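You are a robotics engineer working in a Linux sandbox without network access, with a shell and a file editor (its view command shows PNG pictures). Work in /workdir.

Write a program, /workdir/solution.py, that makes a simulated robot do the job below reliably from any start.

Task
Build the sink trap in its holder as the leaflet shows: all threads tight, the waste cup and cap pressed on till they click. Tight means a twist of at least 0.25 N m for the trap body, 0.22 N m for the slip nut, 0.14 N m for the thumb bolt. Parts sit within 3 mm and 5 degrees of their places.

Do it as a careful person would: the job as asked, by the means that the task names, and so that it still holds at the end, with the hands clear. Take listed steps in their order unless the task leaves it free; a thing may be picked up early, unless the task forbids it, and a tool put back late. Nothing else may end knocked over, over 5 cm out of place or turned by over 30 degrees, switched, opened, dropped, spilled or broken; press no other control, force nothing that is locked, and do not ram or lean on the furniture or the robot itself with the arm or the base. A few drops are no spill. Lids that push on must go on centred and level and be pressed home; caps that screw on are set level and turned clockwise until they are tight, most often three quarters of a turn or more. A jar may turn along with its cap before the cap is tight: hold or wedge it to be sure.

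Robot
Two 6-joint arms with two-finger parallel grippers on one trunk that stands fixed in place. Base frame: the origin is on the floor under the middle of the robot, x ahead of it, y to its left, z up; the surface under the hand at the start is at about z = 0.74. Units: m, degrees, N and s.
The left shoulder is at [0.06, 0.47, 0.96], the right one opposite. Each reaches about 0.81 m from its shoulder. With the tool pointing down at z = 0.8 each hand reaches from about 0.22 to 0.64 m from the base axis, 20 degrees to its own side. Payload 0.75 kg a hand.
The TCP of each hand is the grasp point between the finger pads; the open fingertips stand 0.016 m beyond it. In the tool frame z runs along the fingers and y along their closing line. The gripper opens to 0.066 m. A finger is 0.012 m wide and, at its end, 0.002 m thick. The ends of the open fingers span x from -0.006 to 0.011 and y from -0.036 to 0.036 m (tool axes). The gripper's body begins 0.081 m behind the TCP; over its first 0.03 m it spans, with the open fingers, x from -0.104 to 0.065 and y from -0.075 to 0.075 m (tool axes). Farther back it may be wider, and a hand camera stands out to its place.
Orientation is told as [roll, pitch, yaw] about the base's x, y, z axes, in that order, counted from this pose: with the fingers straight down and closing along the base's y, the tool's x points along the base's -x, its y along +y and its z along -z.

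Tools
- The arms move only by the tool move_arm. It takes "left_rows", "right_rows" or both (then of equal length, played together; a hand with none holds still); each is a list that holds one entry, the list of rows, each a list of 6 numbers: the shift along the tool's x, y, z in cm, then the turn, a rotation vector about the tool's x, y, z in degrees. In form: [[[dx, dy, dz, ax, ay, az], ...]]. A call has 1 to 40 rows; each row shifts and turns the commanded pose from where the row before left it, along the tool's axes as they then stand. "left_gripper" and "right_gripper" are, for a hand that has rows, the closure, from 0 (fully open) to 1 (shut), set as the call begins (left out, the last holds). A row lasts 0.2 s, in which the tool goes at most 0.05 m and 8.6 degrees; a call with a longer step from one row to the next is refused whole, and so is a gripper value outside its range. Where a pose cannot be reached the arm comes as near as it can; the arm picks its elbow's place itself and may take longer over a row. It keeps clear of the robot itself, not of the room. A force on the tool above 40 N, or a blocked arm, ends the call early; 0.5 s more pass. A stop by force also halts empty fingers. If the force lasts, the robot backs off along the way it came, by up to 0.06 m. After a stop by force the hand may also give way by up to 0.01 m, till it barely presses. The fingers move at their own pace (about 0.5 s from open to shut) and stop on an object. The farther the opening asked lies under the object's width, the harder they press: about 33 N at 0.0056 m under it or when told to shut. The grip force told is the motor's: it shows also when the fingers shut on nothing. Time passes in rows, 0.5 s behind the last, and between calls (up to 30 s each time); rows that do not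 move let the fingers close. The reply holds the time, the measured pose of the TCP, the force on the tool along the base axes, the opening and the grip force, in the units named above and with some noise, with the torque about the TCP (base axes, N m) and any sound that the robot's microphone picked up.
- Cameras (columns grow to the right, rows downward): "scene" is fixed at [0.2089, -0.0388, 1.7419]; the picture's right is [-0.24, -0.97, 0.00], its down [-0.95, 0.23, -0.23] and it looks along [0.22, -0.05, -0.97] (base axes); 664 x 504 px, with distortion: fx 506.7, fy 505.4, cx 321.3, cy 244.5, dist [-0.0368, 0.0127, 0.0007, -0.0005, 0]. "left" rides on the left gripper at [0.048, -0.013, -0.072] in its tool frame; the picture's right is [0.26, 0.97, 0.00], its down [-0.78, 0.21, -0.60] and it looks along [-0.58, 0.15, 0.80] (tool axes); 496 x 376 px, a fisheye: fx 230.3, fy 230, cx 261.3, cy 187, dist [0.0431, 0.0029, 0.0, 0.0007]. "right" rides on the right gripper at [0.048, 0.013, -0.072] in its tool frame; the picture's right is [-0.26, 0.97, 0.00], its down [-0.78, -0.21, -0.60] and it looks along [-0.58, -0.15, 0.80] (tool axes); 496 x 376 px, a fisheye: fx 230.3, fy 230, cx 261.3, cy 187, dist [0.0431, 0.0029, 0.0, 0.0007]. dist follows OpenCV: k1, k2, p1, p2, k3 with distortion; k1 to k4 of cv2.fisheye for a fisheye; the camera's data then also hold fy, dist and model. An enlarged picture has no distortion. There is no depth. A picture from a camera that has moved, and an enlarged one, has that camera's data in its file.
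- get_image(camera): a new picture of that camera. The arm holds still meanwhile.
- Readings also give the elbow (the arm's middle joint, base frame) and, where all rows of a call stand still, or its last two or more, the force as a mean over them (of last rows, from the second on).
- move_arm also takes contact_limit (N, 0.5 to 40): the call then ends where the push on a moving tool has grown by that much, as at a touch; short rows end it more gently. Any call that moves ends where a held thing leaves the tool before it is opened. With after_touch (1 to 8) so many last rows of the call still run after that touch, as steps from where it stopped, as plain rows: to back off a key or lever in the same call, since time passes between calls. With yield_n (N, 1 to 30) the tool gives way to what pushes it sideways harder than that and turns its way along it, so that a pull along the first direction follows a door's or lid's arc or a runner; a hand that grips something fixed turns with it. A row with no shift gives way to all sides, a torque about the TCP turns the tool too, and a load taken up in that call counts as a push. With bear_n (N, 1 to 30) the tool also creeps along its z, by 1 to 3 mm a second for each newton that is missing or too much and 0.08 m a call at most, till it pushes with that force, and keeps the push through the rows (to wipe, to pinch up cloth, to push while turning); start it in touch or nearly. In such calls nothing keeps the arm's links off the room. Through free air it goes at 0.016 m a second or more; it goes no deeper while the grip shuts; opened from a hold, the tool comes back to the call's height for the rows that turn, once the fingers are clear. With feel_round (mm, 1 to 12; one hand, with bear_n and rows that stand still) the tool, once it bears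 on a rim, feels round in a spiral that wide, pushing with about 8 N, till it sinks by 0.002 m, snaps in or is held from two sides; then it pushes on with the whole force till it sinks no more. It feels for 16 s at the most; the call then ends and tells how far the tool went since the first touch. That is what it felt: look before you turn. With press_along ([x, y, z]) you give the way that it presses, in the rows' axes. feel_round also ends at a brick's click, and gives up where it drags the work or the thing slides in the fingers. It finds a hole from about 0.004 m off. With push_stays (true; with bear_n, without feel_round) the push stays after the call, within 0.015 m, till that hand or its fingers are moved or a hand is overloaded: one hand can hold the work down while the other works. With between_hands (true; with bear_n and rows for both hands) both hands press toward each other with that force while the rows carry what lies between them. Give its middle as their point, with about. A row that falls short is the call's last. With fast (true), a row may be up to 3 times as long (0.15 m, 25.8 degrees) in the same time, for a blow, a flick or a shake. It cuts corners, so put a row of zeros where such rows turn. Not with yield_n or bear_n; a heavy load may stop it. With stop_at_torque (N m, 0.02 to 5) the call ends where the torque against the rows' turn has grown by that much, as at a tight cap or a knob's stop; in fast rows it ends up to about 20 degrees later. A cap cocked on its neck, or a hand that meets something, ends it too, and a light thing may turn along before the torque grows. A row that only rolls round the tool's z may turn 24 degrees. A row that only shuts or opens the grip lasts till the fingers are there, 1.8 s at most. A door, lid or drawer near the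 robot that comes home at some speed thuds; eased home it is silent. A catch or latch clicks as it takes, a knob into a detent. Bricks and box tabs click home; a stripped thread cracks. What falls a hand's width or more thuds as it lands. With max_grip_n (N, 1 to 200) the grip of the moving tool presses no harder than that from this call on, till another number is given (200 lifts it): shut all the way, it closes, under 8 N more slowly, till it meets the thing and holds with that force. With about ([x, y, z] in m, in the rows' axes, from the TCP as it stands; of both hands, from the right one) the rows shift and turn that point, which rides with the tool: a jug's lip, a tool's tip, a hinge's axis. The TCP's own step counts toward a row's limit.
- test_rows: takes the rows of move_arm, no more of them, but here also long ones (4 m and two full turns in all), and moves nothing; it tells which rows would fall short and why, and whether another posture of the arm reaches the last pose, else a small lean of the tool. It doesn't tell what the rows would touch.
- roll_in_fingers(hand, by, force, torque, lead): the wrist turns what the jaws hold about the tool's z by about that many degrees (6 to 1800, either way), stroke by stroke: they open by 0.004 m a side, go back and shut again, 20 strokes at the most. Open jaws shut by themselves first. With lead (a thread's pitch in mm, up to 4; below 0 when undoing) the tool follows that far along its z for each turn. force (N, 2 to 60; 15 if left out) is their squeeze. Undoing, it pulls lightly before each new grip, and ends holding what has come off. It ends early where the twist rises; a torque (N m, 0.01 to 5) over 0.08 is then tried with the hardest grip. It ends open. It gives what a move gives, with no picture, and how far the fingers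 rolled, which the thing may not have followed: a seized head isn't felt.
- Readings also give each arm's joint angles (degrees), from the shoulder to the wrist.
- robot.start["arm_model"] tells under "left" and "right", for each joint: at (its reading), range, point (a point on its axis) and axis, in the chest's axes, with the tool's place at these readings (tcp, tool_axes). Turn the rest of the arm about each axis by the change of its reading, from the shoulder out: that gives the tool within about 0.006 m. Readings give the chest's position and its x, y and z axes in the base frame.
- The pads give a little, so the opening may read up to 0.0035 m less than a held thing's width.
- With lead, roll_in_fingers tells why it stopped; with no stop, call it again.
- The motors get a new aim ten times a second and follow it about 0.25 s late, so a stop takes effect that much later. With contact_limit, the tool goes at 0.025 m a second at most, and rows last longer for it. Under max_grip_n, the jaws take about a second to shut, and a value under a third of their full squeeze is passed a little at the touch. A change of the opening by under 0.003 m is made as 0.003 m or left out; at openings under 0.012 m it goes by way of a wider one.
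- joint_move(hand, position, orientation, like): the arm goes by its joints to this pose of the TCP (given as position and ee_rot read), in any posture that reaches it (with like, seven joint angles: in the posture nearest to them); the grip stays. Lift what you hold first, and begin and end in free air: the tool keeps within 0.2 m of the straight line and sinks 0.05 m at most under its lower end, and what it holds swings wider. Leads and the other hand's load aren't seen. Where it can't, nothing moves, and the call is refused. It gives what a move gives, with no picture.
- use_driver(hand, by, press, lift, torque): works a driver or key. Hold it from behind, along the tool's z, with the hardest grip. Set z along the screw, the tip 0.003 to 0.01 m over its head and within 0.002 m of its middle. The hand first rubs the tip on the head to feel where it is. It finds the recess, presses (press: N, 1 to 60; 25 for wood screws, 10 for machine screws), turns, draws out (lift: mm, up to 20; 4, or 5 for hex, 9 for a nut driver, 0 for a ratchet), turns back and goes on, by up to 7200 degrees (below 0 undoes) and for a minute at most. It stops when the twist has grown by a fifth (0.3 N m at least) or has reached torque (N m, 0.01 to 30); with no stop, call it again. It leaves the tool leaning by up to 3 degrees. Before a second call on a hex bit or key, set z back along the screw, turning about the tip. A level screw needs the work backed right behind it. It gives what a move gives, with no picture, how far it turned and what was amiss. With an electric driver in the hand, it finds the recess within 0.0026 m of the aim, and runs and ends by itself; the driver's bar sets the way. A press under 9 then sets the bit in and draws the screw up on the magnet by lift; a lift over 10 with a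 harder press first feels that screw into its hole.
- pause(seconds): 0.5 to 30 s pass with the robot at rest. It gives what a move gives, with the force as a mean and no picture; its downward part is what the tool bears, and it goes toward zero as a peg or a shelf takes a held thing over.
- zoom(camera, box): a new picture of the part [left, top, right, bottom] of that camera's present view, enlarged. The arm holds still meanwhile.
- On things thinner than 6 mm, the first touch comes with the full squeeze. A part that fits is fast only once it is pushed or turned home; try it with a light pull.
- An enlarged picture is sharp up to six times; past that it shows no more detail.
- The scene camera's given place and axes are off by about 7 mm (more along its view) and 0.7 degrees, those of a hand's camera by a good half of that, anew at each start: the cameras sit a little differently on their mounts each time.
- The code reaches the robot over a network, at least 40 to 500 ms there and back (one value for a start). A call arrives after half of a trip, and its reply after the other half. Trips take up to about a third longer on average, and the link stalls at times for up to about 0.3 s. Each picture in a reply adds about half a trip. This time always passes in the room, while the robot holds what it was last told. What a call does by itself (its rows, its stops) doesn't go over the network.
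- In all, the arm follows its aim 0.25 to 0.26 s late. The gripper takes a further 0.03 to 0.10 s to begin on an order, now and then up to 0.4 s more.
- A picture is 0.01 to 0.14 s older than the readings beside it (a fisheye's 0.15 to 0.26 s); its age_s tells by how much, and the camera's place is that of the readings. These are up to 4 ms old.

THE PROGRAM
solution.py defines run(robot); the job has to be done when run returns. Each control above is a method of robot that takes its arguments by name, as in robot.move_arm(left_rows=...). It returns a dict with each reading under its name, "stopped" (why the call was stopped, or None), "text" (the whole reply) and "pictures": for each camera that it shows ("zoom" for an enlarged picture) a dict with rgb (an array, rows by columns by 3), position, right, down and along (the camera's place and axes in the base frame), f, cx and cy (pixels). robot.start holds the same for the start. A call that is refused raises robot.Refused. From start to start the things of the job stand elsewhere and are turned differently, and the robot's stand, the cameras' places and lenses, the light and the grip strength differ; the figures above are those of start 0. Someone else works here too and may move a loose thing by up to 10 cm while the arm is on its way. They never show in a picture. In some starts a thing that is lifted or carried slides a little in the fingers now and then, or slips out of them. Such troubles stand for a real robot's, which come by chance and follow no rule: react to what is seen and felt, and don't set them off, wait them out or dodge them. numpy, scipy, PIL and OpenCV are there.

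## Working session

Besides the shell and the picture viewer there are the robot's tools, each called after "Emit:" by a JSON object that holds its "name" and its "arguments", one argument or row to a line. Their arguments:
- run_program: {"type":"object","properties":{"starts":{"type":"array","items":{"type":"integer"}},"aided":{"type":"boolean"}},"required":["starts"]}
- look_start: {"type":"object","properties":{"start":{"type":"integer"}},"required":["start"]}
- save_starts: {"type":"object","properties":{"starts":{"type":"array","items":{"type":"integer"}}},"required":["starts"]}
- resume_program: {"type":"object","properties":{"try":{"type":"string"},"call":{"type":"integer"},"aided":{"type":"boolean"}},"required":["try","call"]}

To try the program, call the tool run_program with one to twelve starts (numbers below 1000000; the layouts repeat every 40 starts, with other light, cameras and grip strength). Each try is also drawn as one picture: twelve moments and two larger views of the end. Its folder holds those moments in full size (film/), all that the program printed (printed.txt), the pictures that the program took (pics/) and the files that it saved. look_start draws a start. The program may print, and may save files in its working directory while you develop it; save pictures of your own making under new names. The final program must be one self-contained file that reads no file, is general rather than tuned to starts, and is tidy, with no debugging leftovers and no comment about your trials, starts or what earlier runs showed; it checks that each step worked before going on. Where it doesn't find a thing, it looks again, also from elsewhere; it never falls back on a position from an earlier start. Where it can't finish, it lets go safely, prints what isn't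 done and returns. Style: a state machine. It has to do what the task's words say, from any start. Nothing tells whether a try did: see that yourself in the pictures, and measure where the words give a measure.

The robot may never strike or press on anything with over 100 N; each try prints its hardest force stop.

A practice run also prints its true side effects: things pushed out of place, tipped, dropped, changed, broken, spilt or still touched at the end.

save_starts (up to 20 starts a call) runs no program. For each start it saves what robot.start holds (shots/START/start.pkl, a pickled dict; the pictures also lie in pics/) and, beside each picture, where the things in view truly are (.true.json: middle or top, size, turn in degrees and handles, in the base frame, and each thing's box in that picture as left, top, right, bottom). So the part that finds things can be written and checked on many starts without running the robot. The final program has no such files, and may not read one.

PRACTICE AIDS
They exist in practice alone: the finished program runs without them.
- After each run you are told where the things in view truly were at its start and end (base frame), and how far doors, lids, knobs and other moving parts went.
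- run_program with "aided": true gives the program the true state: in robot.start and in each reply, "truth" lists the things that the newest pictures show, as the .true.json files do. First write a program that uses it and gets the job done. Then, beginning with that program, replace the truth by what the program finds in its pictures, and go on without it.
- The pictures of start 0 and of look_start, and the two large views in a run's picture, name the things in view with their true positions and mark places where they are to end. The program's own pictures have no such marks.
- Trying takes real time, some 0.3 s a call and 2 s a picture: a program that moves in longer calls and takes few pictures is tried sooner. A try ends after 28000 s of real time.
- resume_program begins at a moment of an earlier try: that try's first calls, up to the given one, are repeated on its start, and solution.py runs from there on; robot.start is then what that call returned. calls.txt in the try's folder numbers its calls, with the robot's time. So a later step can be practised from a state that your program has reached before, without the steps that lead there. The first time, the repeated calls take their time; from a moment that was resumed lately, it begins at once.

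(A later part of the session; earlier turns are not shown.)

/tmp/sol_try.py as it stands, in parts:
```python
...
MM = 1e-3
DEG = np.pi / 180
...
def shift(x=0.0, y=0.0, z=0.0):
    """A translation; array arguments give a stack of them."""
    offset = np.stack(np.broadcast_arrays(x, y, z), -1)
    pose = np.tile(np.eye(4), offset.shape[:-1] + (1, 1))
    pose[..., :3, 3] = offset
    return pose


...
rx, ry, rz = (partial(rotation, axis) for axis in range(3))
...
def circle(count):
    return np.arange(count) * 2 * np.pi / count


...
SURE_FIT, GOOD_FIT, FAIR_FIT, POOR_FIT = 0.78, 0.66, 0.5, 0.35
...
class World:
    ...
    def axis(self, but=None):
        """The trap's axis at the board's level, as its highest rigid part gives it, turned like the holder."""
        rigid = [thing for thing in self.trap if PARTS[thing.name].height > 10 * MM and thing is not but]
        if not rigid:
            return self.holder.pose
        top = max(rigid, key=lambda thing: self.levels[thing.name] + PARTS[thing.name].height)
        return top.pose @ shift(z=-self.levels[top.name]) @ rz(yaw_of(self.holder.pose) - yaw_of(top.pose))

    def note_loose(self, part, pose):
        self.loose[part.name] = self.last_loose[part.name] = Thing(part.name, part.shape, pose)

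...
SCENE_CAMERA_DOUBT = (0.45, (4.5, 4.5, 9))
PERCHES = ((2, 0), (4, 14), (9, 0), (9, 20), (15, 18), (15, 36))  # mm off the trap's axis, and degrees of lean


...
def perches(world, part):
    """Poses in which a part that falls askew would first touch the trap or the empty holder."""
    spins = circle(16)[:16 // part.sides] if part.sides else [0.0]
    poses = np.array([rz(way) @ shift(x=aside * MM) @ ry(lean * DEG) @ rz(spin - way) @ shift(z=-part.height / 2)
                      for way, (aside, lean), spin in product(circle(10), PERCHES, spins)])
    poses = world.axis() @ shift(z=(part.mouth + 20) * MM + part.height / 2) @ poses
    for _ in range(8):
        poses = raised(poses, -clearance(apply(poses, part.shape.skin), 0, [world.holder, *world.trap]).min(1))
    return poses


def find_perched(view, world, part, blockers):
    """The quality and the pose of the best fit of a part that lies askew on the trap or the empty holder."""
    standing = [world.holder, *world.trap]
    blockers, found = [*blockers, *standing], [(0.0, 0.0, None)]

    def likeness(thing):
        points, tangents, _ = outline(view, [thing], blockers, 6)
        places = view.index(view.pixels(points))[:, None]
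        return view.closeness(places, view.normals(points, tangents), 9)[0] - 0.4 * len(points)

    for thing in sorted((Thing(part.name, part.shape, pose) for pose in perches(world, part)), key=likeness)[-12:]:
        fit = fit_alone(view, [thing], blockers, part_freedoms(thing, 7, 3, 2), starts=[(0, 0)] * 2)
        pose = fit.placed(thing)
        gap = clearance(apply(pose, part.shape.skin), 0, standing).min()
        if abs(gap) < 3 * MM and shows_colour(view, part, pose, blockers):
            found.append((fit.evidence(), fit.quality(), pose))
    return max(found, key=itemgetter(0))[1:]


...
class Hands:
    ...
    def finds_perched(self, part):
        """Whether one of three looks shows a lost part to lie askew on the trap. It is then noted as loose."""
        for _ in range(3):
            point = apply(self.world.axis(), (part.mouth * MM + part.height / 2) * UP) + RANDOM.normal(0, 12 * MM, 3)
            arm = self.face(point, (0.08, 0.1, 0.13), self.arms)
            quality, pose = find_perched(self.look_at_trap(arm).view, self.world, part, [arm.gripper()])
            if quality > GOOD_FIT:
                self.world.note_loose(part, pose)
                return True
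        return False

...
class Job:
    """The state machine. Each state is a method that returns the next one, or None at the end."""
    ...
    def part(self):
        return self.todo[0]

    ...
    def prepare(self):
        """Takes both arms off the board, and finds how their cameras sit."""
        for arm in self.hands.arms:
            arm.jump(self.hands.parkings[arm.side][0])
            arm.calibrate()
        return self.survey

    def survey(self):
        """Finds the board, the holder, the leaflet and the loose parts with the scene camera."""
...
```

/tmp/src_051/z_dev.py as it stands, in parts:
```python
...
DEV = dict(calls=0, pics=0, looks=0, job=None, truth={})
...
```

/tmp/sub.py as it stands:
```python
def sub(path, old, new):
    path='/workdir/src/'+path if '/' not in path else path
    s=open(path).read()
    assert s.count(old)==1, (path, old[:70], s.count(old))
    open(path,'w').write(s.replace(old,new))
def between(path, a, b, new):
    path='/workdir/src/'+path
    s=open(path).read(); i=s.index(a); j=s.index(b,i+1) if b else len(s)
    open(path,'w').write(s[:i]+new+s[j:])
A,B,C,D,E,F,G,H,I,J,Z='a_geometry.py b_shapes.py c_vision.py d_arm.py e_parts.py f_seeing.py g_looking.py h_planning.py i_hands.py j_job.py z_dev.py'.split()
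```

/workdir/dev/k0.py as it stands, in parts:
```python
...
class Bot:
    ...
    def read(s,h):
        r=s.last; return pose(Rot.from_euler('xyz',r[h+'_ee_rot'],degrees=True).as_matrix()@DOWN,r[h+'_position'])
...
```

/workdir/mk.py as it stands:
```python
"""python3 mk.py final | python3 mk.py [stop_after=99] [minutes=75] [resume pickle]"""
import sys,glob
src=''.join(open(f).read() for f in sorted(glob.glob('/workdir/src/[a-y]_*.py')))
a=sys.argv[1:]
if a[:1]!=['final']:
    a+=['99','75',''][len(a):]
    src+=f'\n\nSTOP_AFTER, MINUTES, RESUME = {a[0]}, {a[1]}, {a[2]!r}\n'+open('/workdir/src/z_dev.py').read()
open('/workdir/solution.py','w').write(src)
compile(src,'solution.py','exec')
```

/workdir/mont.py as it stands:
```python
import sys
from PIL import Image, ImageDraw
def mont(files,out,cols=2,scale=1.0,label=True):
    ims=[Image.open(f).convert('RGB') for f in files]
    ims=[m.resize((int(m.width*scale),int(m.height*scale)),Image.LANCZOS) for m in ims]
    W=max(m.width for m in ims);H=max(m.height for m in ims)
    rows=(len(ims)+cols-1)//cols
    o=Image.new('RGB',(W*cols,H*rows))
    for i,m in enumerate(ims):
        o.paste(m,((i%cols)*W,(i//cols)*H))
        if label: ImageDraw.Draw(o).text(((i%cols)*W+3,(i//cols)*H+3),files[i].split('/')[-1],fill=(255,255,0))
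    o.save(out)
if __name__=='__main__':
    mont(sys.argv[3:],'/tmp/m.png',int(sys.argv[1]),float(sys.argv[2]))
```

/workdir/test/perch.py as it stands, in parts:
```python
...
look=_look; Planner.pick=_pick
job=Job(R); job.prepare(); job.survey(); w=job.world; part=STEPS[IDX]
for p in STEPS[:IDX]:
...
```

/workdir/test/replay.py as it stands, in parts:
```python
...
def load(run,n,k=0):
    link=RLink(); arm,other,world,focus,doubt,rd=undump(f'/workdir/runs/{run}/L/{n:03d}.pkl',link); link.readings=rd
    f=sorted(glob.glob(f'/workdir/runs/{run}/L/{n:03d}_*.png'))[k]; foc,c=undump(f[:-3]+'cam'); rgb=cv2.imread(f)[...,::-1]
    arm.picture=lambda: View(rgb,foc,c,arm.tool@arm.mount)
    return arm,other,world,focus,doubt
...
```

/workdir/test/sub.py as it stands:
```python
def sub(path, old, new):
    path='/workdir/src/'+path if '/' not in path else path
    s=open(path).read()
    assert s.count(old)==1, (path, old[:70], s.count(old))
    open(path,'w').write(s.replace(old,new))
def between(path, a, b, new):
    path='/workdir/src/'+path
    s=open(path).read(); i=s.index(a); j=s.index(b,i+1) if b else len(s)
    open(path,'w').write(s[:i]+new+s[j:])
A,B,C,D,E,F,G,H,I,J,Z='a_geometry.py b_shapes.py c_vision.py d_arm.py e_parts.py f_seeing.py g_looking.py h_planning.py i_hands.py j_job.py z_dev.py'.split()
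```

```bash
cd /workdir; python3 mont.py 4 1 /tmp/p0_*.png /tmp/p10_*.png; sed -n '/^SEDIMENT_CUP/,/^SEALING/p;/^HOLDER/,/^[A-Z]/p' src/b_shapes.py
```

```text
HOLDER = Shape(
    lines=[square(65, 6, 9.8, 50), square(30.5, 10, 28.1, 20), square(30.5, 10, 9.8, 20),
           square(24.5, 3, 28.1, 16), square(22.7, 1, 9.8, 16)],
    boxes=[(-64.5, 64.5, -64.5, 64.5, 0, 9.8), (22.7, 30.5, -28, 28, 9.8, 26), (-30.5, -22.7, -28, 28, 9.8, 26),
           (-28, 28, 22.7, 30.5, 9.8, 26), (-28, 28, -30.5, -22.7, 9.8, 26)])
ROBOT_STAND = Shape(boxes=[(-300, 200, -700, 700, 600, 830), (-50, 170, 380, 560, 830, 1010),
SEDIMENT_CUP = Shape(
    lines=rims((21, 56), (22.65, 56), (28, 22.2, 0.5), (28, 44, 0.5)) + [square(21.3, 4, 0, 12)],
    flanks=[(24, 45.5, 53.5), (28.35, 23, 42.5)],
    tubes=[(21, 27.5, 22.2, 44), (21, 24, 44, 55), (21, 22.65, 55, 56), (0, 21, 0, 22.2)],
    boxes=[(-21.3, 21.3, -19.3, 19.3, 0, 22.2), (-19.3, 19.3, -21.3, 21.3, 0, 22.2)])
SEALING_RING = Shape(lines=rims((24.5, 0), (24.5, 3.8), (28.5, 0), (28.5, 3.8)), tubes=[(24.5, 28.5, 0, 3.8)])
```

View /tmp/m.png

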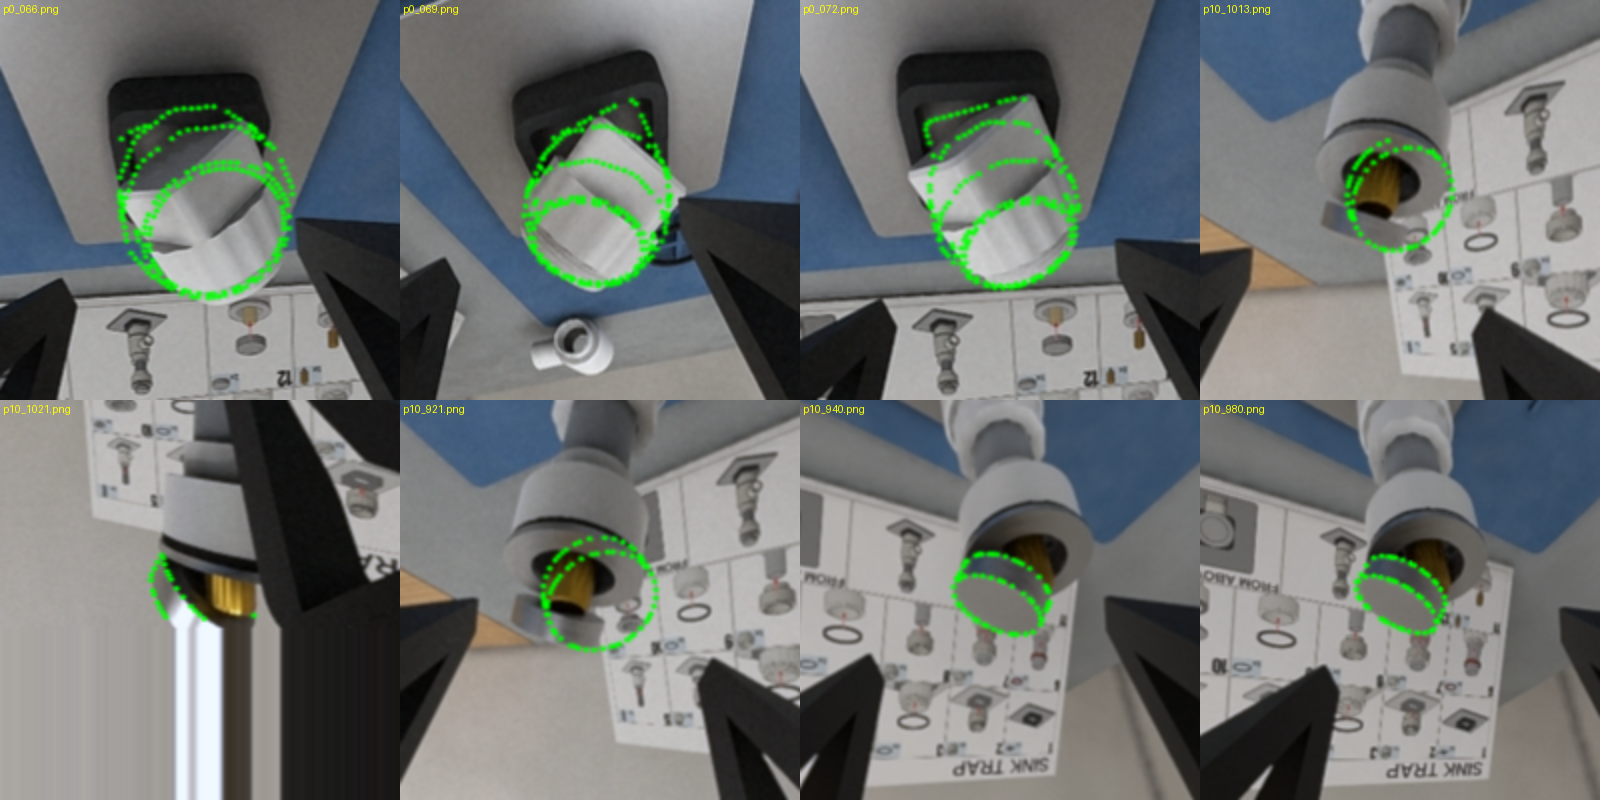

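```bash
cd /workdir; cat > /tmp/ed.py <<'EOF'
exec(open('test/sub.py').read())
sub(F,'''PERCHES = ((2, 0), (4, 14), (9, 0), (9, 20), (15, 18), (15, 36))  # mm off the trap's axis, and degrees of lean
''','')
between(G,'''    spins = circle(16)''','''    poses = world.axis() @ shift(z=(part.mouth''','''    spins = circle(16)[:16 // part.sides] if part.sides else [0.0]
    slants = [*product((2, 9), range(0, 91, 15)), *product([16], (15, 30, 45))]  # mm off the axis, degrees of lean
    poses = np.array([rz(way) @ shift(x=aside * MM) @ ry(lean * DEG) @ rz(spin) @ shift(z=-part.height / 2)
                      for way, (aside, lean), spin in product(circle(12), slants, spins)])
''')
sub(G,"shift(z=(part.mouth + 20) * MM + part.height / 2) @ poses","shift(z=(part.mouth + 40) * MM + part.height / 2) @ poses")
sub(G,"key=likeness)[-12:]","key=likeness)[-20:]")
sub(I,'''            if quality > GOOD_FIT:
                self.world.note_loose(part, pose)''','''            if quality > 0.72:
                self.world.note_loose(part, pose)''')
EOF
python3 /tmp/ed.py && python3 mk.py final; cp solution.py /tmp/sol_try.py; cp /tmp/solution_051.py solution.py; sed -n '/^def perches/,/^def find_per/p' /tmp/sol_try.py
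python3 - <<'EOF'
s=open('/workdir/test/perch.py').read()
s=s.replace("job=Job(R); job.prepare(); job.survey();","find_parts=lambda *a,**k:None\njob=Job(R); job.prepare(); job.survey();")
open('/workdir/test/perch.py','w').write(s)
EOF
export SOL=/tmp/sol_try.py OMP_NUM_THREADS=1; rm -f /tmp/p[0-9]*_*.png
time timeout 60 python3 test/perch.py runs/052_start336 0 "(4,6,49)" 066 069 072 123 020 2>&1 | tail -n 5;  python3 mont.py 4 1 /tmp/p0_*.png
```

```text
def perches(world, part):
    """Poses in which a part that falls askew would first touch the trap or the empty holder."""
    spins = circle(16)[:16 // part.sides] if part.sides else [0.0]
    slants = [*product((2, 9), range(0, 91, 15)), *product([16], (15, 30, 45))]  # mm off the axis, degrees of lean
    poses = np.array([rz(way) @ shift(x=aside * MM) @ ry(lean * DEG) @ rz(spin) @ shift(z=-part.height / 2)
                      for way, (aside, lean), spin in product(circle(12), slants, spins)])
    poses = world.axis() @ shift(z=(part.mouth + 40) * MM + part.height / 2) @ poses
    for _ in range(8):
        poses = raised(poses, -clearance(apply(poses, part.shape.skin), 0, [world.holder, *world.trap]).min(1))
    return poses


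def find_perched(view, world, part, blockers):
  File "/workdir/test/perch.py", line 14, in <module>
    f=f'{RUN_}/pics/{n}_zoom.png'; p=pic(f); v=View.of(p)
                                     ~~~^^^
  File "<string>", line 9, in pic
FileNotFoundError: [Errno 2] No such file or directory: 'runs/052_start336/pics/020_zoom.json'
real	0m20.378s
user	0m18.195s
sys	0m2.180s
```

View /tmp/m.png

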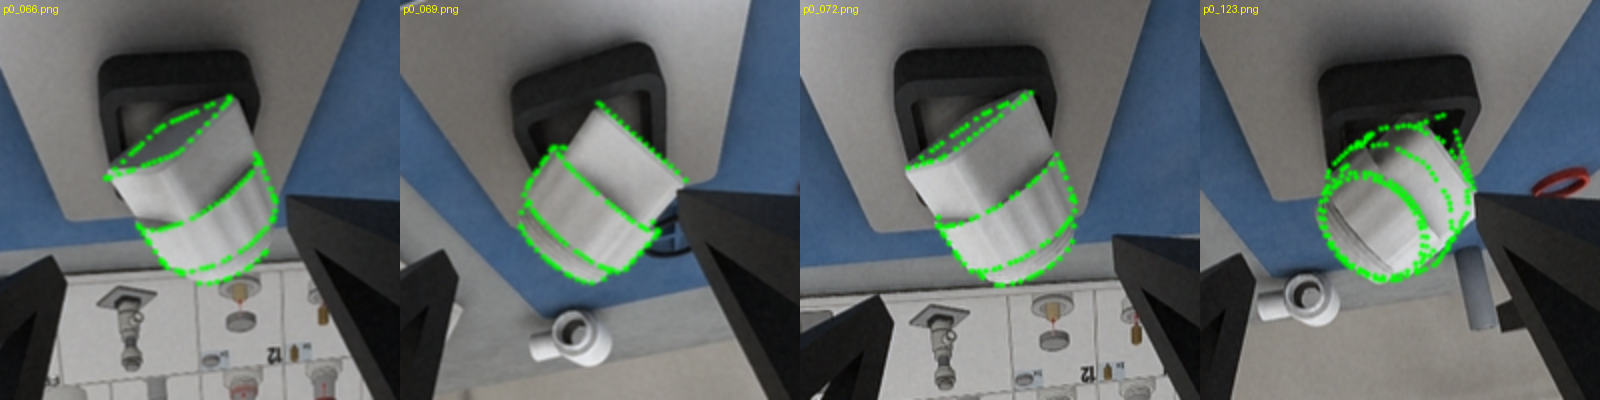

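```bash
cd /workdir; cat src/z_dev.py; cat mk.py; sed -n 40,70p runs/052_start336/calls.txt | tr '\n' ';'
```

```text
# ---- development logging (not part of the final program)
import pickle, time, os, io, sys, traceback
np.set_printoptions(precision=1, suppress=True, linewidth=220, sign=' ')
cv2.setNumThreads(1)
DEV = dict(calls=0, pics=0, looks=0, job=None, truth={})
_print = print
def log(*a):
    with open('out.txt', 'a') as f: f.write(' '.join(str(x) for x in a) + '\n')
def print(*a): log('##', *a); 'done' in str(a) or _print(*a)
class _P(pickle.Pickler):
    def persistent_id(s, o):
        if isinstance(o, Link): return ('link', '')
        if isinstance(o, Part): return ('part', o.name)
        if isinstance(o, (Shape, type)):
            for k, v in globals().items():
                if v is o: return ('g', k)
def dump(o, f):
    with open(f, 'wb') as h: _P(h).dump(o)
def undump(f, link=None):
    class U(pickle.Unpickler):
        def persistent_load(s, p): return link if p[0] == 'link' else PARTS[p[1]] if p[0] == 'part' else globals()[p[1]]
    return U(open(f, 'rb')).load()
def wrap_(cls, name):
    def deco(fn):
        old = getattr(cls, name) if cls else globals()[name]
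        new = lambda *a, **k: fn(old, *a, **k)
        new.__name__ = name
        setattr(cls, name, new) if cls else globals().__setitem__(name, new)
    return deco
def clock(): return round(DEV['job'].link.readings['clock'], 1)
@wrap_(Link, 'call')
def _(old, s, control, **k):
    DEV['calls'] += 1; n = len(s.sounds); r = old(s, control, **k)
    for t in r.get('truth') or []: DEV['truth'].setdefault(t['name'], [])
    for name in {t['name'] for t in r.get('truth') or []}: DEV['truth'][name] = [t for t in r['truth'] if t['name'] == name]
    if s.sounds[n:]: log('   SOUND', DEV['calls'], s.sounds[n:])
    if r.get('stopped') or 'out of reach' in r['text']: log('   STOP', DEV['calls'], control, [l for l in r['text'].split('\n') if not l.startswith(('clock', 'left_', 'right_', 'chest'))])
    return r
def truth_err(w, thing):
    T = DEV['truth']; n = 'sealing ring' if 'ring' in thing.name else thing.name
    if n not in T or 'holder0' not in DEV: return ''
    m = apply(inverse(w.board.pose), apply(thing.pose, np.array([.0147 * (n == 'trap body'), 0, PARTS[thing.name].height / 2]))) + DEV['holder0']
    t = min(T[n], key=lambda t: norm(m - t['centre']))
    return f"err{(m - t['centre']) * 1e3} tilt {tilt_of(thing.pose) / DEG:.0f}/{t.get('tilt')}"
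@wrap_(None, 'look')
def _(old, view, arm, other, world, focus=None, doubt=()):
    DEV['looks'] = n = DEV['pics']; t0 = time.process_time(); T0 = arm.tool; f0 = focus.pose if focus else None
    dump((arm, other, world, focus, doubt, {k: v for k, v in arm.link.readings.items() if k not in ('pictures', 'truth')}), f'L/{n:03d}.pkl')
    try: fit = old(view, arm, other, world, focus, doubt)
    except Setback: log(f'  look{n} FAILED'); sketch(n, DEV['view'], arm, other, world); raise
    d = twist_between(T0, arm.tool); st = [t for t in (world.holder, *world.trap) if t is not focus]
    log(f'  look{n} {arm.side[0]} q{fit.quality():.2f} st{fit.quality(st):.2f} d{norm(d[:3]) / DEG:.1f}° {d[3:] * 1e3}', f'focus{fit.quality([focus]):.2f} {(focus.pose - f0)[:3, 3] * 1e3} {norm(twist_between(f0, focus.pose)[:3]) / DEG:.0f}° {truth_err(world, focus)}' if focus else 'top ' + truth_err(world, world.trap[-1]) if world.trap else '', f'{time.process_time() - t0:.1f}s')
    sketch(n, fit.view, arm, other, world); return fit
@wrap_(Arm, 'picture')
def _(old, s):
    v = DEV['view'] = old(s); DEV['pics'] += 1; cv2.imwrite(f"L/{DEV['pics']:03d}_0.png", v.rgb[..., ::-1]); dump((v.focal, v.centre), f"L/{DEV['pics']:03d}_0.cam"); return v
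def sketch(n, view, arm, other, world):
    im = view.rgb.copy(); things = [world.board, world.holder, *world.trap, *world.loose.values()] + ([arm.carried()] if arm.load else [])
    P, _, o = outline(view, things, [arm.gripper(), other.gripper()], 5)
    for u, i in zip(view.pixels(P), o): cv2.circle(im, tuple(int(round(x * 16)) for x in u), 12, [(0, 255, 0), (255, 0, 255), (255, 255, 0)][i % 3], -1, cv2.LINE_AA, 4)
    cv2.imwrite(f'L/d{n}.jpg', im[..., ::-1])
@wrap_(None, 'fit_load')
def _(old, view, arm, world, lead=0.0):
    dump((arm, DEV['job'].hands.other(arm), world, None, (), {k: v for k, v in arm.link.readings.items() if k not in ('pictures', 'truth')}), f"L/{DEV['pics']:03d}l.pkl")
    p = arm.load.pose; q = old(view, arm, world, lead); d = twist_between(p @ shift(z=0), arm.load.pose)
    log(f'   load{DEV["pics"]} q{q:.2f} w{arm.width * 1e3:.1f} {d[:3] / DEG} {d[3:] * 1e3} {truth_err(world, arm.carried())}'); sketch(f"{DEV['pics']}l", view, arm, DEV['job'].hands.other(arm), world); return q
@wrap_(None, 'fit_afresh')
def _(old, view, world, thing, quality, blockers):
    q = old(view, world, thing, quality, blockers)
    if q != quality: log(f'   afresh q{q:.2f} {truth_err(world, thing)}')
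    return q
@wrap_(Arm, 'glide')
def _(old, s, goal, *a, **k):
    old(s, goal, *a, **k); log(f'    glide#{DEV["calls"]} z{(s.pad[2] - BOARD_TOP) * 1e3:.1f} {(s.pad - apply(goal, PAD)) * 1e3} {norm(twist_between(s.tool, goal)[:3]) / DEG:.1f}° F{np.array(s.reading("ft_force"))}')
@wrap_(Arm, 'travel')
def _(old, s, stops, **k):
    old(s, stops, **k); log(f'    travel#{DEV["calls"]} {s.side[0]} {len(stops)} to{np.degrees(stops[-1]).round()} off{np.degrees(s.joints - stops[-1])}')
@wrap_(Arm, 'squeeze')
def _(old, s, *a, **k):
    old(s, *a, **k); log(f'    squeeze#{DEV["calls"]} w{s.width * 1e3:.1f} gf{s.reading("grip_force")}')
@wrap_(Arm, 'push_down')
def _(old, s, force, **k):
    old(s, force, **k); log(f'    push#{DEV["calls"]} {force} pad{(s.pad - DEV["job"].world.axis()[:3, 3]) * 1e3} F{np.array(s.reading("ft_force"))} w{s.width * 1e3:.1f}')
@wrap_(Hands, 'run_down')
def _(old, s, part, progress, turn):
    old(s, part, progress, turn); t = DEV['truth'].get(part.name, [{}])[0]
    log(f'   stroke#{DEV["calls"]} t{clock()} turned {progress.turned / DEG:.0f} Mz', ' '.join(DEV.pop('mz', [])), 'truth', t.get('yaw'), t.get('centre', [0] * 3)[2])
@wrap_(Arm, 'follow')
def _(old, s, path, free=True, wrench=None, **k):
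    old(s, path, free, wrench, **k)
    if wrench is not None: DEV.setdefault('mz', []).append(f'{s.twist_felt * 100:.0f}' + (f"@{DEV['truth'].get(DEV['job'].part.name, [{}])[0].get('yaw', 0):.0f}" if DEV['job'].part.name == 'thumb bolt' and DEV['job'].progress.turned > 28 else ''))
@wrap_(Planner, 'pick')
def _(old, s, part, *a, **kw):
    k = old(s, part, *a, **kw)
    if not k: log('  pick', part.name, 'none'); return k
    h = inverse(k.pose) @ k.tool
    log(f'  pick {part.name} {k.arm.side} {(np.pi - tilt_of(h)) / DEG:.0f}{"f" * int(h[2, 0] > 0)} at {k.pose[:3, 3] * 1e3} tilt {tilt_of(k.pose) / DEG:.0f}', '' if k.rest is None else f'rest {k.rest[:3, 3] * 1e3} {tilt_of(k.rest) / DEG:.0f}'); return k
@wrap_(Hands, 'tighten')
def _(old, s, part, sw, progress):
    log(f'  sweep {sw.arm.side} {sw.pitch / DEG:.0f} {sw.flip / DEG:.0f} start {sw.start / DEG:.0f} span {sw.span / DEG:.0f} cost {sw.cost:.1f}'); return old(s, part, sw, progress)
@wrap_(Part, 'sits_right')
def _(old, s, pose, level):
    r = old(s, pose, level); log(f'  sits {r} {pose[:3, 3] * 1e3} level {level * 1e3:.1f} tilt {tilt_of(pose) / DEG:.1f}'); return r
@wrap_(None, 'stitched_view')
def _(old, *a):
    v = old(*a); dump((v.rgb, v.focal, v.centre, v.pose), f'L/scene{DEV["calls"]}.pkl'); return v
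def state_(name):
    @wrap_(Job, name)
    def _(old, s):
        if name in ('plan', 'screw', 'insert', 'recover', 'inspect'): dump((s, DEV['calls'], DEV['looks'], DEV['pics'], DEV.get('holder0'), name), f'L/job{DEV["calls"]}.pkl')
        if (len(STEPS) - len(s.todo) >= STOP_AFTER) or time.time() - DEV['t0'] > 60 * MINUTES: log('DEV STOP'); return None
        log(f'{name} [{s.part.name if s.todo else ""}] call {DEV["calls"]} t{clock()} real {time.time() - DEV["t0"]:.0f} cpu {time.process_time():.0f}')
        try: r = old(s)
        except Setback: raise
        except Exception: log(traceback.format_exc()); raise
        if name == 'survey':
            for p in s.todo: log('   ', p.name, truth_err(s.world, s.world.loose[p.name]) if p.name in s.world.loose else 'MISSING')
        return r
for n in 'prepare survey search plan make_room take look_around stage insert inspect screw press centre tick_off recover finish give_up'.split(): state_(n)
def run(robot):
    os.makedirs('L', exist_ok=True); DEV['t0'] = time.time()
    if RESUME:
        class Proxy:
            start = {**robot.start, 'pictures': pickle.load(open('/workdir/shots/%s/start.pkl' % RESUME.split('_start')[1].split('/')[0], 'rb'))['pictures']}
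            def __getattr__(s, n): return getattr(robot, n)
        link = Link(Proxy()); job, DEV['calls'], DEV['looks'], DEV['pics'], h0, name = undump(RESUME, link); DEV['job'] = job
        if h0 is not None: DEV['holder0'] = h0
        return job.run(getattr(job, name))
    for t in robot.start.get('truth') or []:
        DEV['truth'].setdefault(t['name'], []).append(t)
        if t['name'] == 'trap holder': DEV['holder0'] = np.array([t['centre'][0], t['centre'][1], BOARD_TOP])
    job = DEV['job'] = Job(robot); job.run(job.prepare)
    log('END', clock(), 'real', round(time.time() - DEV['t0']))
"""python3 mk.py final | python3 mk.py [stop_after=99] [minutes=75] [resume pickle]"""
import sys,glob
src=''.join(open(f).read() for f in sorted(glob.glob('/workdir/src/[a-y]_*.py')))
a=sys.argv[1:]
if a[:1]!=['final']:
    a+=['99','75',''][len(a):]
    src+=f'\n\nSTOP_AFTER, MINUTES, RESUME = {a[0]}, {a[1]}, {a[2]!r}\n'+open('/workdir/src/z_dev.py').read()
open('/workdir/solution.py','w').write(src)
compile(src,'solution.py','exec')
40 104.1 s move_arm;41 104.2 s zoom;42 104.5 s zoom;43 104.8 s zoom;44 105.1 s zoom;45 105.5 s zoom;46 105.8 s zoom;47 106.1 s zoom;48 106.4 s zoom;49 106.7 s zoom;50 107.0 s zoom;51 107.2 s zoom;52 131.6 s move_arm;53 131.8 s zoom;54 141.8 s move_arm;55 141.9 s zoom;56 152.1 s move_arm;57 152.2 s zoom;58 158.8 s move_arm;59 164.6 s move_arm;60 164.7 s zoom;61 181.1 s move_arm;62 186.3 s move_arm;63 186.4 s zoom;64 201.1 s move_arm;65 206.0 s move_arm;66 206.1 s zoom;67 219.2 s move_arm;68 219.3 s zoom;69 235.2 s move_arm;70 235.4 s zoom;
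```

```bash
cd /workdir; export SOL=/tmp/sol_try.py OMP_NUM_THREADS=1
timeout 60 python3 test/perch.py runs/052_start336 0 "(4,6,49)" 066 069 123 125 2>&1 | grep -v "cal\|off"; ls runs/052_start349/pics/ | grep png | sort -V | sed -n '/^86[0-9]_/,/^903_/p' | tr '\n' ' ' | sed 's/_zoom.png//g'
```

```text
066 right look 0.72 q 0.80 mid [ 7.1  6.5 48.4] truth (4, 6, 49) tilt 62 yaw 59 4.2s ('left', 53, False)
069 right look 0.76 q 0.86 mid [ 2.9  3.8 50.5] truth (4, 6, 49) tilt 67 yaw 76 4.1s ('left', 53, False)
123 right look 0.76 q 0.62 mid [ 2.7 -0.  50.7] truth (4, 6, 49) tilt 48 yaw 35 3.9s None
125 right look 0.71 q 0.83 mid [ 6.7  6.7 48.7] truth (4, 6, 49) tilt 61 yaw 73 3.8s ('left', 53, False)
864 871 872 873 874 875 876 877 878 879 881 884 887 890 892 894 896 901 903 
```

Emit:
{"name": "save_starts", "arguments": {
  "starts": [336]
}}

```text
shots/336: start.pkl, pics/000_scene.true.json, pics/000_right.true.json, pics/000_left.true.json
```

```bash
cd /workdir; python3 mk.py 1 5; cat >> solution.py <<'EOF'
_run = run
def run(robot):
    os.makedirs('L', exist_ok=True); DEV['t0'] = time.time()
    class Proxy:
        start = pickle.load(open('/workdir/shots/336/start.pkl', 'rb'))
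        def __getattr__(s, n): return getattr(robot, n)
    job = DEV['job'] = Job(Proxy()); job.link.readings = {**job.link.readings, **{k: v for k, v in robot.start.items() if k != 'pictures'}}
    job.run(job.prepare)
EOF
sed -n '/^class Link/,/^class Arm/p' src/d_arm.py | head -40; ls shots/336
```

```text
class Link:
    """The calls to the robot, with its newest readings and the sounds that it reported."""

    def __init__(self, robot):
        self.robot, self.readings, self.sounds = robot, robot.start, []
        self.gains = {camera: white_balance(picture["rgb"]) for camera, picture in robot.start["pictures"].items()}

    def call(self, control, **arguments):
        try:
            reply = getattr(self.robot, control)(**arguments)
        except self.robot.Refused as refusal:
            raise Setback(f"{control} was refused: {refusal}") from None
        if "left_position" in reply:
            self.readings = reply
        self.sounds += [line for line in reply["text"].splitlines() if line.startswith("heard")]
        return reply

    def zoom(self, camera, box):
        reply = self.call("zoom", camera=camera, box=[float(edge) for edge in box])
        return View.of(reply["pictures"]["zoom"], self.gains[camera])


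class Arm:
pics
start.pkl
```

Emit:
{"name": "resume_program", "arguments": {
  "try": "052_start336",
  "call": 40
}}

```text
start 336: the program ran to its end; ended at 395 s after 188 calls; force stops 0; side effects: bt bowl is still touched; picture: runs/054_start336/film.png
truly, at the start (base frame, m): sediment cup middle [0.553, 0.079, 0.776], turned -15.0 degrees; sealing ring middle [0.458, 0.06, 0.757], turned -90.0 degrees; dip tube middle [0.379, 0.191, 0.795], turned 76.0 degrees; red washer middle [0.354, 0.042, 0.751], turned 163.0 degrees; sealing ring middle [0.458, -0.19, 0.757], turned -90.0 degrees; waste strainer middle [0.542, -0.335, 0.755], turned 86.0 degrees; trap body middle [0.584, 0.202, 0.776], turned 43.0 degrees; slip nut middle [0.336, -0.064, 0.758], turned -12.0 degrees; waste cup middle [0.544, -0.236, 0.768], turned 47.0 degrees; thumb bolt middle [0.36, -0.142, 0.758], turned 52.0 degrees; waste cap middle [0.336, -0.23, 0.755], turned 104.0 degrees; blue work board middle [0.468, -0.065, 0.751], turned -90.0 degrees; trap holder middle [0.503, -0.065, 0.762], turned -90.0 degrees; sink trap leaflet middle [0.755, -0.091, 0.873], turned -94.0 degrees
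truly, at the end (base frame, m): sediment cup middle [0.377, 0.525, 1.009], turned 14.0 degrees; sealing ring middle [0.458, 0.06, 0.757], turned -90.0 degrees; dip tube middle [0.379, 0.191, 0.795], turned 76.0 degrees; red washer middle [0.354, 0.042, 0.751], turned 163.0 degrees; sealing ring middle [0.458, -0.19, 0.757], turned -90.0 degrees; waste strainer middle [0.542, -0.335, 0.755], turned 86.0 degrees; trap body middle [0.584, 0.202, 0.776], turned 43.0 degrees; slip nut middle [0.336, -0.064, 0.758], turned -12.0 degrees; waste cup middle [0.544, -0.236, 0.768], turned 47.0 degrees; thumb bolt middle [0.362, -0.141, 0.758], turned 61.0 degrees; waste cap middle [0.336, -0.23, 0.755], turned 104.0 degrees
sediment cup: the left arm was stopped: out of reach
```

```bash
cd /workdir; cut -c1-200 runs/054_start336/out.txt | grep -v "^    \(sedi\|lower\|trap\|dip\|red\|slip\|waste\|upper\|thumb\)" | tail -n 75
```

```text
    glide#114 z86.7 [ 0.2  0.3  1.2] 0.2° F[-0.2  0.7  0. ]
  look27 l q0.83 st0.81 d0.1° [ 0.2 -0.1  0.4]  0.1s
   load27 q0.72 w45.3 [ 1.8 -0.3  0.8] [-0.2 -0.1  0.3] 
    glide#116 z85.1 [-0.2  1.1 -0.3] 0.2° F[-0.5  1.5  0. ]
    glide#117 z84.4 [-0.2  0.3 -1. ] 0.1° F[ 0.3 -0.8 -0.2]
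    glide#118 z79.6 [-0.5 -0.2  3.2] 0.4° F[ 0.  -1.   1.4]
    glide#119 z79.8 [-0.4 -0.3  3.5] 0.2° F[-0.6  1.7  1. ]
    glide#120 z80.0 [-0.2 -0.5  3.6] 0.4° F[-1.8  2.3  1.8]
    glide#121 z90.0 [-0.4  0.2 -3.4] 0.2° F[ 2.  -4.7 -2.6]
    glide#122 z90.5 [-0.3  0.7 -2.8] 0.2° F[-1.8  3.  -0.2]
    glide#123 z92.6 [ 0.   0.3 -0.8] 0.1° F[ 0.5  0.1 -0.2]
  look28 l q0.83 st0.80 d0.1° [-0.2 -0.1 -0. ]  0.1s
   load28 q0.74 w45.3 [-0.7  0.3 -0.1] [ 0.1  0.2 -0.1] 
    glide#125 z85.5 [ 0.1  0.2  0.1] 0.4° F[-2.2  3.5 -0.6]
  look29 l q0.82 st0.79 d0.1° [ 0.1  0.1 -0.3]  0.2s
   load29 q0.72 w45.3 [ 0.1  0.1  0.1] [ 0.  -0.   0.1] 
    glide#127 z85.5 [ 0.4  0.3  0. ] 0.2° F[ 0.8  0.2 -0.9]
    glide#128 z80.2 [ 1.6 -0.4  3.8] 0.5° F[ 2.1 -1.9  0.2]
    glide#129 z79.3 [ 1.8  0.3  2.9] 0.7° F[ 2.7 -3.1  1.2]
    glide#130 z79.3 [ 1.8  0.5  2.8] 0.8° F[ 5.5 -8.1  0.8]
    glide#131 z90.6 [-0.3  0.9 -2.8] 0.4° F[ 0.4  0.  -1.5]
    glide#132 z92.6 [-0.6  0.3 -0.9] 0.2° F[ 0.5  0.  -0.9]
  look30 l q0.83 st0.81 d0.0° [ 0.  -0.2  0.4]  0.1s
   load30 q0.73 w45.3 [-1.  -0.3 -0.5] [-0.1 -0.   0.2] 
    glide#134 z86.9 [-0.5 -0.8  1.4] 0.1° F[-1.3  1.6 -0.4]
    glide#135 z85.8 [-0.8 -0.5  0.3] 0.0° F[-0.1  0.3 -1.1]
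    glide#136 z85.2 [-0.9 -0.3 -0.3] 0.2° F[ 0.5  0.4 -0.9]
  look31 l q0.82 st0.79 d0.1° [ 0.  -0.  -0.1]  0.1s
   load31 q0.71 w45.3 [ 1.8 -0.7  0.8] [-0.4 -0.2  0.4] 
    glide#138 z85.6 [-0.4  0.1  0.3] 0.2° F[-1.   2.8  0. ]
  look32 l q0.82 st0.80 d0.1° [-0.1  0.1 -0.2]  0.1s
   load32 q0.72 w45.3 [-0.2  0.1 -0.2] [ 0.1  0.1 -0. ] 
    glide#140 z78.9 [ 0.6 -1.   2.5] 0.4° F[ 3.  -5.4  0.3]
    glide#141 z80.0 [ 3.9 -1.9 16.7] 1.6° F[ 0.4 -2.5  7.1]
    glide#142 z78.9 [ 3.5 -1.4 15.5] 1.5° F[-3.3  2.5  7. ]
    glide#143 z77.6 [ 4.  -0.9 14.2] 1.4° F[-3.5  5.5  5.4]
    glide#144 z90.0 [ 0.2 -0.2 -3.4] 0.3° F[-1.7  4.  -0.9]
    glide#145 z90.6 [ 0.1 -0.3 -2.8] 0.2° F[ 1.  -1.9 -1.4]
  look33 l q0.81 st0.78 d0.1° [ 0.1 -0.1  0.4]  0.2s
   load33 q0.81 w45.3 [ 5.   6.7  2.1] [ 2.5  0.3 -5.5] 
    glide#147 z93.7 [-1.  -0.1  0.1] 0.0° F[-1.3  2.6 -0.7]
  look34 l q0.79 st0.79 d0.1° [-0.   0.2 -0. ]  0.2s
   load34 q0.79 w45.3 [-0.3  0.3 -0. ] [ 0.1  0.  -0. ] 
    glide#149 z86.8 [-0.7 -0.3  1.1] 0.4° F[ 2.6 -4.5 -2.3]
    glide#150 z86.0 [-0.2  0.5  0.3] 0.2° F[-1.1  3.5 -0.3]
    glide#151 z87.2 [ 0.4 -0.7  1.5] 0.2° F[ 1.4 -4.1 -2. ]
  look35 l q0.78 st0.77 d0.1° [-0.1  0.1 -0.3]  0.1s
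   load35 q0.77 w45.3 [ 0.3  0.1 -0.1] [ 0.1 -0.1  0.3] 
    glide#153 z86.8 [ 0.4 -0.4  1. ] 0.1° F[ 1.9 -3.4 -1.6]
    glide#154 z86.0 [ 0.2  0.1  0.2] 0.1° F[ 0.7 -0.7 -1.3]
    glide#155 z77.6 [ 0.7 -0.3  0.7] 0.3° F[ 3.3 -5.1  0. ]
    glide#156 z77.7 [ 2.6 -0.4 13.9] 1.1° F[-0.2  0.6  3.4]
    glide#157 z77.4 [ 2.4 -0.1 13.6] 1.0° F[-2.8  8.3  3.9]
    glide#158 z77.1 [ 1.9 -0.3 13.3] 1.4° F[-3.9  4.9  7.4]
    glide#159 z91.7 [-0.8 -0.2 -2.1] 0.2° F[ 0.4  0.2 -0.7]
  look36 l q0.78 st0.77 d0.0° [ 0.   0.1  0.1]  0.1s
   load36 q0.79 w45.3 [ 0.2  1.1  0.1] [ 0.3  0.  -1.2] 
    glide#161 z92.6 [-0.3 -0.7 -1.1] 0.2° F[ 0.7  0.1 -1.6]
    glide#162 z88.7 [ 0.8 -1.1  3. ] 0.6° F[ 1.5 -3.9 -2.1]
    glide#163 z84.0 [-0.2  0.8 -1.7] 0.1° F[ 1.2 -4.7 -1.8]
    glide#164 z84.2 [-0.1  0.6 -1.5] 0.1° F[ 1.1 -3.3 -1.2]
  look37 l q0.77 st0.74 d0.1° [-0.1 -0.   0. ]  0.1s
   load37 q0.79 w45.3 [ 0.2 -0.1 -0. ] [-0.  -0.   0.1] 
    glide#166 z84.7 [-0.3  0.4 -1. ] 0.4° F[-2.6  3.3  0.1]
    glide#167 z85.6 [-0.   0.3 -0.1] 0.2° F[ 3.6 -5.2 -2.3]
    glide#168 z81.4 [-0.1 -0.2  4.7] 0.4° F[-2.8  5.6  0.8]
    glide#169 z79.5 [-0.  -0.3  2.8] 0.4° F[ 1.6 -4.5 -0.5]
    glide#170 z78.4 [-0.8 -1.6  1.7] 0.4° F[ 1.  -6.  -0.3]
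   STOP 171 move_arm ['left hand out of reach, approached as far as the arm can: row 4 (row 4: joint 2 at its end (1 is at the shoulder); short by 0.004 m and 0.0 degrees)', "left joints allow a turn 
## sediment cup: the left arm was stopped: out of reach
recover [sediment cup] call 172 t381.1 real 284 cpu 50
    glide#173 z93.1 [-1.   1.2 -0.9] 0.1° F[-1.9  3.  -0.8]
survey [sediment cup] call 173 t382.7 real 286 cpu 50
    travel#174 l 2 to[  9.  -9. 106.  -2.  73.  10.] off[-0.2 -0.3 -0.1  0.2  0.   0.1]
DEV STOP
```

```bash
cd /workdir; cut -c1-170 runs/054_start336/out.txt | grep -v "^    \(sedi\|lower\|trap\|dip\|red\|slip\|waste\|upper\|thumb\)" | head -n 78 | grep -v travel; python3 mont.py 3 0.8 runs/054_start336/L/d{27,33,36}l.jpg
```

```text
prepare [sediment cup] call 0 t104.1 real 0 cpu 1
survey [sediment cup] call 4 t106.4 real 3 cpu 1
plan [sediment cup] call 18 t110.4 real 40 cpu 28
  look1 l q0.81 st0.71 d3.3° [-0.5  4.3 -4.2]  0.2s
  look2 r q0.82 st0.74 d3.3° [  5.3  13.9   2.2]  0.2s
inspect [sediment cup] call 24 t156.7 real 60 cpu 29
  look3 r q0.79 st0.82 d0.4° [-0.3  1.2 -0.2] focus0.48 [ 1.5  1.   4.7] 4°  0.8s
  look4 r q0.81 st0.84 d0.1° [ 0.3  0.  -0. ] focus0.56 [-0.2  0.   8. ] 10°  0.4s
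  look5 r q0.82 st0.84 d0.0° [-0.1 -0.2  0. ] focus0.56 [ 0.5  0.3  8.1] 7°  0.3s
search [sediment cup] call 30 t165.5 real 67 cpu 31
  look6 r q0.80 st0.68 d0.2° [-0.2  0.1  0.2]  0.1s
plan [sediment cup] call 32 t168.5 real 73 cpu 35
  pick sediment cup left 68 at [489.4 -63.1 785.2] tilt 64 
take [sediment cup] call 32 t168.5 real 73 cpu 35
  look7 l q0.85 st0.84 d0.3° [-0.3 -0.7 -0.4] focus0.78 [-1.4  0.1  1.6] 2°  0.4s
    glide#36 z81.5 [ 0.4  0.5  0.5] 0.3° F[ 1.5 -1.1  0.4]
  look8 l q0.83 st0.79 d0.0° [-0.2 -0.1 -0. ] focus0.75 [-0.1 -0.  -0. ] 2°  0.3s
    glide#38 z69.1 [ 1.3  0.5 -0.2] 0.2° F[ 2.1 -1.6 -0.8]
    glide#39 z62.2 [-0.  -1.1  1.6] 0.2° F[ 2.8 -1.9  0.6]
    glide#40 z62.2 [ 0.   0.3  1.6] 0.2° F[-4.   4.7  0.1]
    squeeze#41 w46.2 gf3.4
    squeeze#42 w45.3 gf31.6
    glide#43 z71.6 [ -1.5   1.1 -11.2] 0.9° F[ 3.7 -2.6 -1.1]
   load9 q0.75 w45.3 [ 5.1  1.   2.9] [ 1.  -1.1  0.6] 
insert [sediment cup] call 44 t198.5 real 94 cpu 36
  look10 l q0.82 st0.82 d0.9° [-0.9 -1.3 -0.1]  0.1s
   load10 q0.71 w45.3 [ 6.  -0.2  2.1] [-0.2 -0.2  0.4] 
    glide#47 z114.1 [ 1.4  1.   1.8] 0.2° F[ 0.2  0.   0.1]
    glide#48 z93.7 [-0.3  0.6 -0.5] 0.1° F[-0.9  0.9 -0.1]
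  look11 l q0.82 st0.81 d0.2° [-0.  -0.1  0.4]  0.1s
   load11 q0.72 w45.3 [ 3.7 -0.2  1.7] [-0.3  0.1  0.4] 
    glide#50 z92.6 [-0.7  0.6 -1.6] 0.2° F[ 0.1  0.9 -0.1]
  look12 l q0.81 st0.81 d0.1° [ 0.   0.1 -0.3]  0.1s
   load12 q0.75 w45.3 [-2.2  1.6 -0.8] [ 1.   0.2 -1.1] 
    glide#52 z86.6 [-0.7  0.9 -8.1] 0.7° F[-1.1  0.7 -1.3]
    glide#53 z88.3 [-1.   0.8 -6.4] 0.4° F[-0.4  0.1 -2.1]
    glide#54 z90.3 [-0.   0.1 -4.4] 0.4° F[-0.3  0.8 -0.6]
  look13 l q0.82 st0.81 d0.1° [ 0.2  0.   0.1]  0.1s
   load13 q0.74 w45.3 [-1.7  0.2 -0.7] [ 0.1 -0.1 -0. ] 
    glide#56 z89.9 [ 0.3  0.3 -4.8] 0.2° F[ 2.5 -3.5 -2.3]
    glide#57 z91.3 [ 0.2  0.7 -3.4] 0.1° F[ 0.8 -1.5 -1.9]
    glide#58 z92.9 [ 0.3  0.7 -1.8] 0.2° F[ 1.6 -1.4 -1.8]
    glide#59 z90.0 [ 1.2 -0.6  3.3] 0.2° F[-0.3  1.1  0. ]
    glide#60 z86.7 [-0.1  0.5 -0. ] 0.2° F[ 1.2 -0.7 -2.1]
  look14 l q0.81 st0.81 d0.1° [ 0.3 -0.1  0.3]  0.1s
   load14 q0.72 w45.3 [ 5.  -2.1  2.1] [-1.3 -0.   1.3] 
    glide#62 z87.8 [-0.2 -0.5  1.7] 0.1° F[ 0.6  0.7 -0.4]
    glide#63 z85.8 [-0.4 -0.1 -0.3] 0.2° F[-0.3  0.3 -0.9]
  look15 l q0.80 st0.77 d0.1° [-0.1  0.1 -0.4]  0.1s
   load15 q0.76 w45.3 [ 0.8 -0.3 -0.1] [-0.2 -0.5 -0.1] 
    glide#65 z86.5 [-0.6 -0.2  0.6] 0.1° F[-0.4 -0.2 -1.6]
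    glide#66 z82.0 [ 0.4 -0.9  5.1] 0.5° F[-0.1  2.3  1.9]
    glide#67 z81.8 [ 0.4 -1.   4.9] 0.8° F[-0.4 -0.8  2.9]
    glide#68 z81.8 [ 0.6 -0.7  4.9] 0.7° F[ 1.6 -2.5  0.9]
    glide#69 z89.6 [-1.   1.3 -4.3] 0.4° F[-0.8  0.9 -1.3]
    glide#70 z90.8 [-0.4  1.2 -3.1] 0.2° F[ 0.4 -0.5 -1.6]
    glide#71 z91.6 [-0.5  0.  -2.3] 0.2° F[ 1.3 -4.6 -2. ]
  look16 l q0.82 st0.82 d0.1° [ 0.1 -0.1  0.6]  0.1s
   load16 q0.78 w45.3 [-5.5  1.7 -1.4] [ 1.   1.2 -1. ] 
    glide#73 z91.6 [-0.5  1.5 -2.9] 0.4° F[ 0.4 -3.  -1.9]
    glide#74 z93.3 [-0.4  0.8 -1.1] 0.2° F[-1.8  2.  -0.3]
  look17 l q0.82 st0.83 d0.2° [ 0.2 -0.  -0.6]  0.1s
   load17 q0.72 w45.3 [-5.9  0.8 -2.7] [ 0.5 -1.  -0.5] 
    glide#76 z92.9 [-0.8  1.2 -1.9] 0.3° F[-0.5  0.  -1.8]
    glide#77 z92.2 [-0.2  1.5 -2.5] 0.5° F[ 0.1 -0.1 -2.3]
    glide#78 z95.5 [ 0.6  0.2  0.7] 0.1° F[ 2.1 -1.8 -2.3]
```

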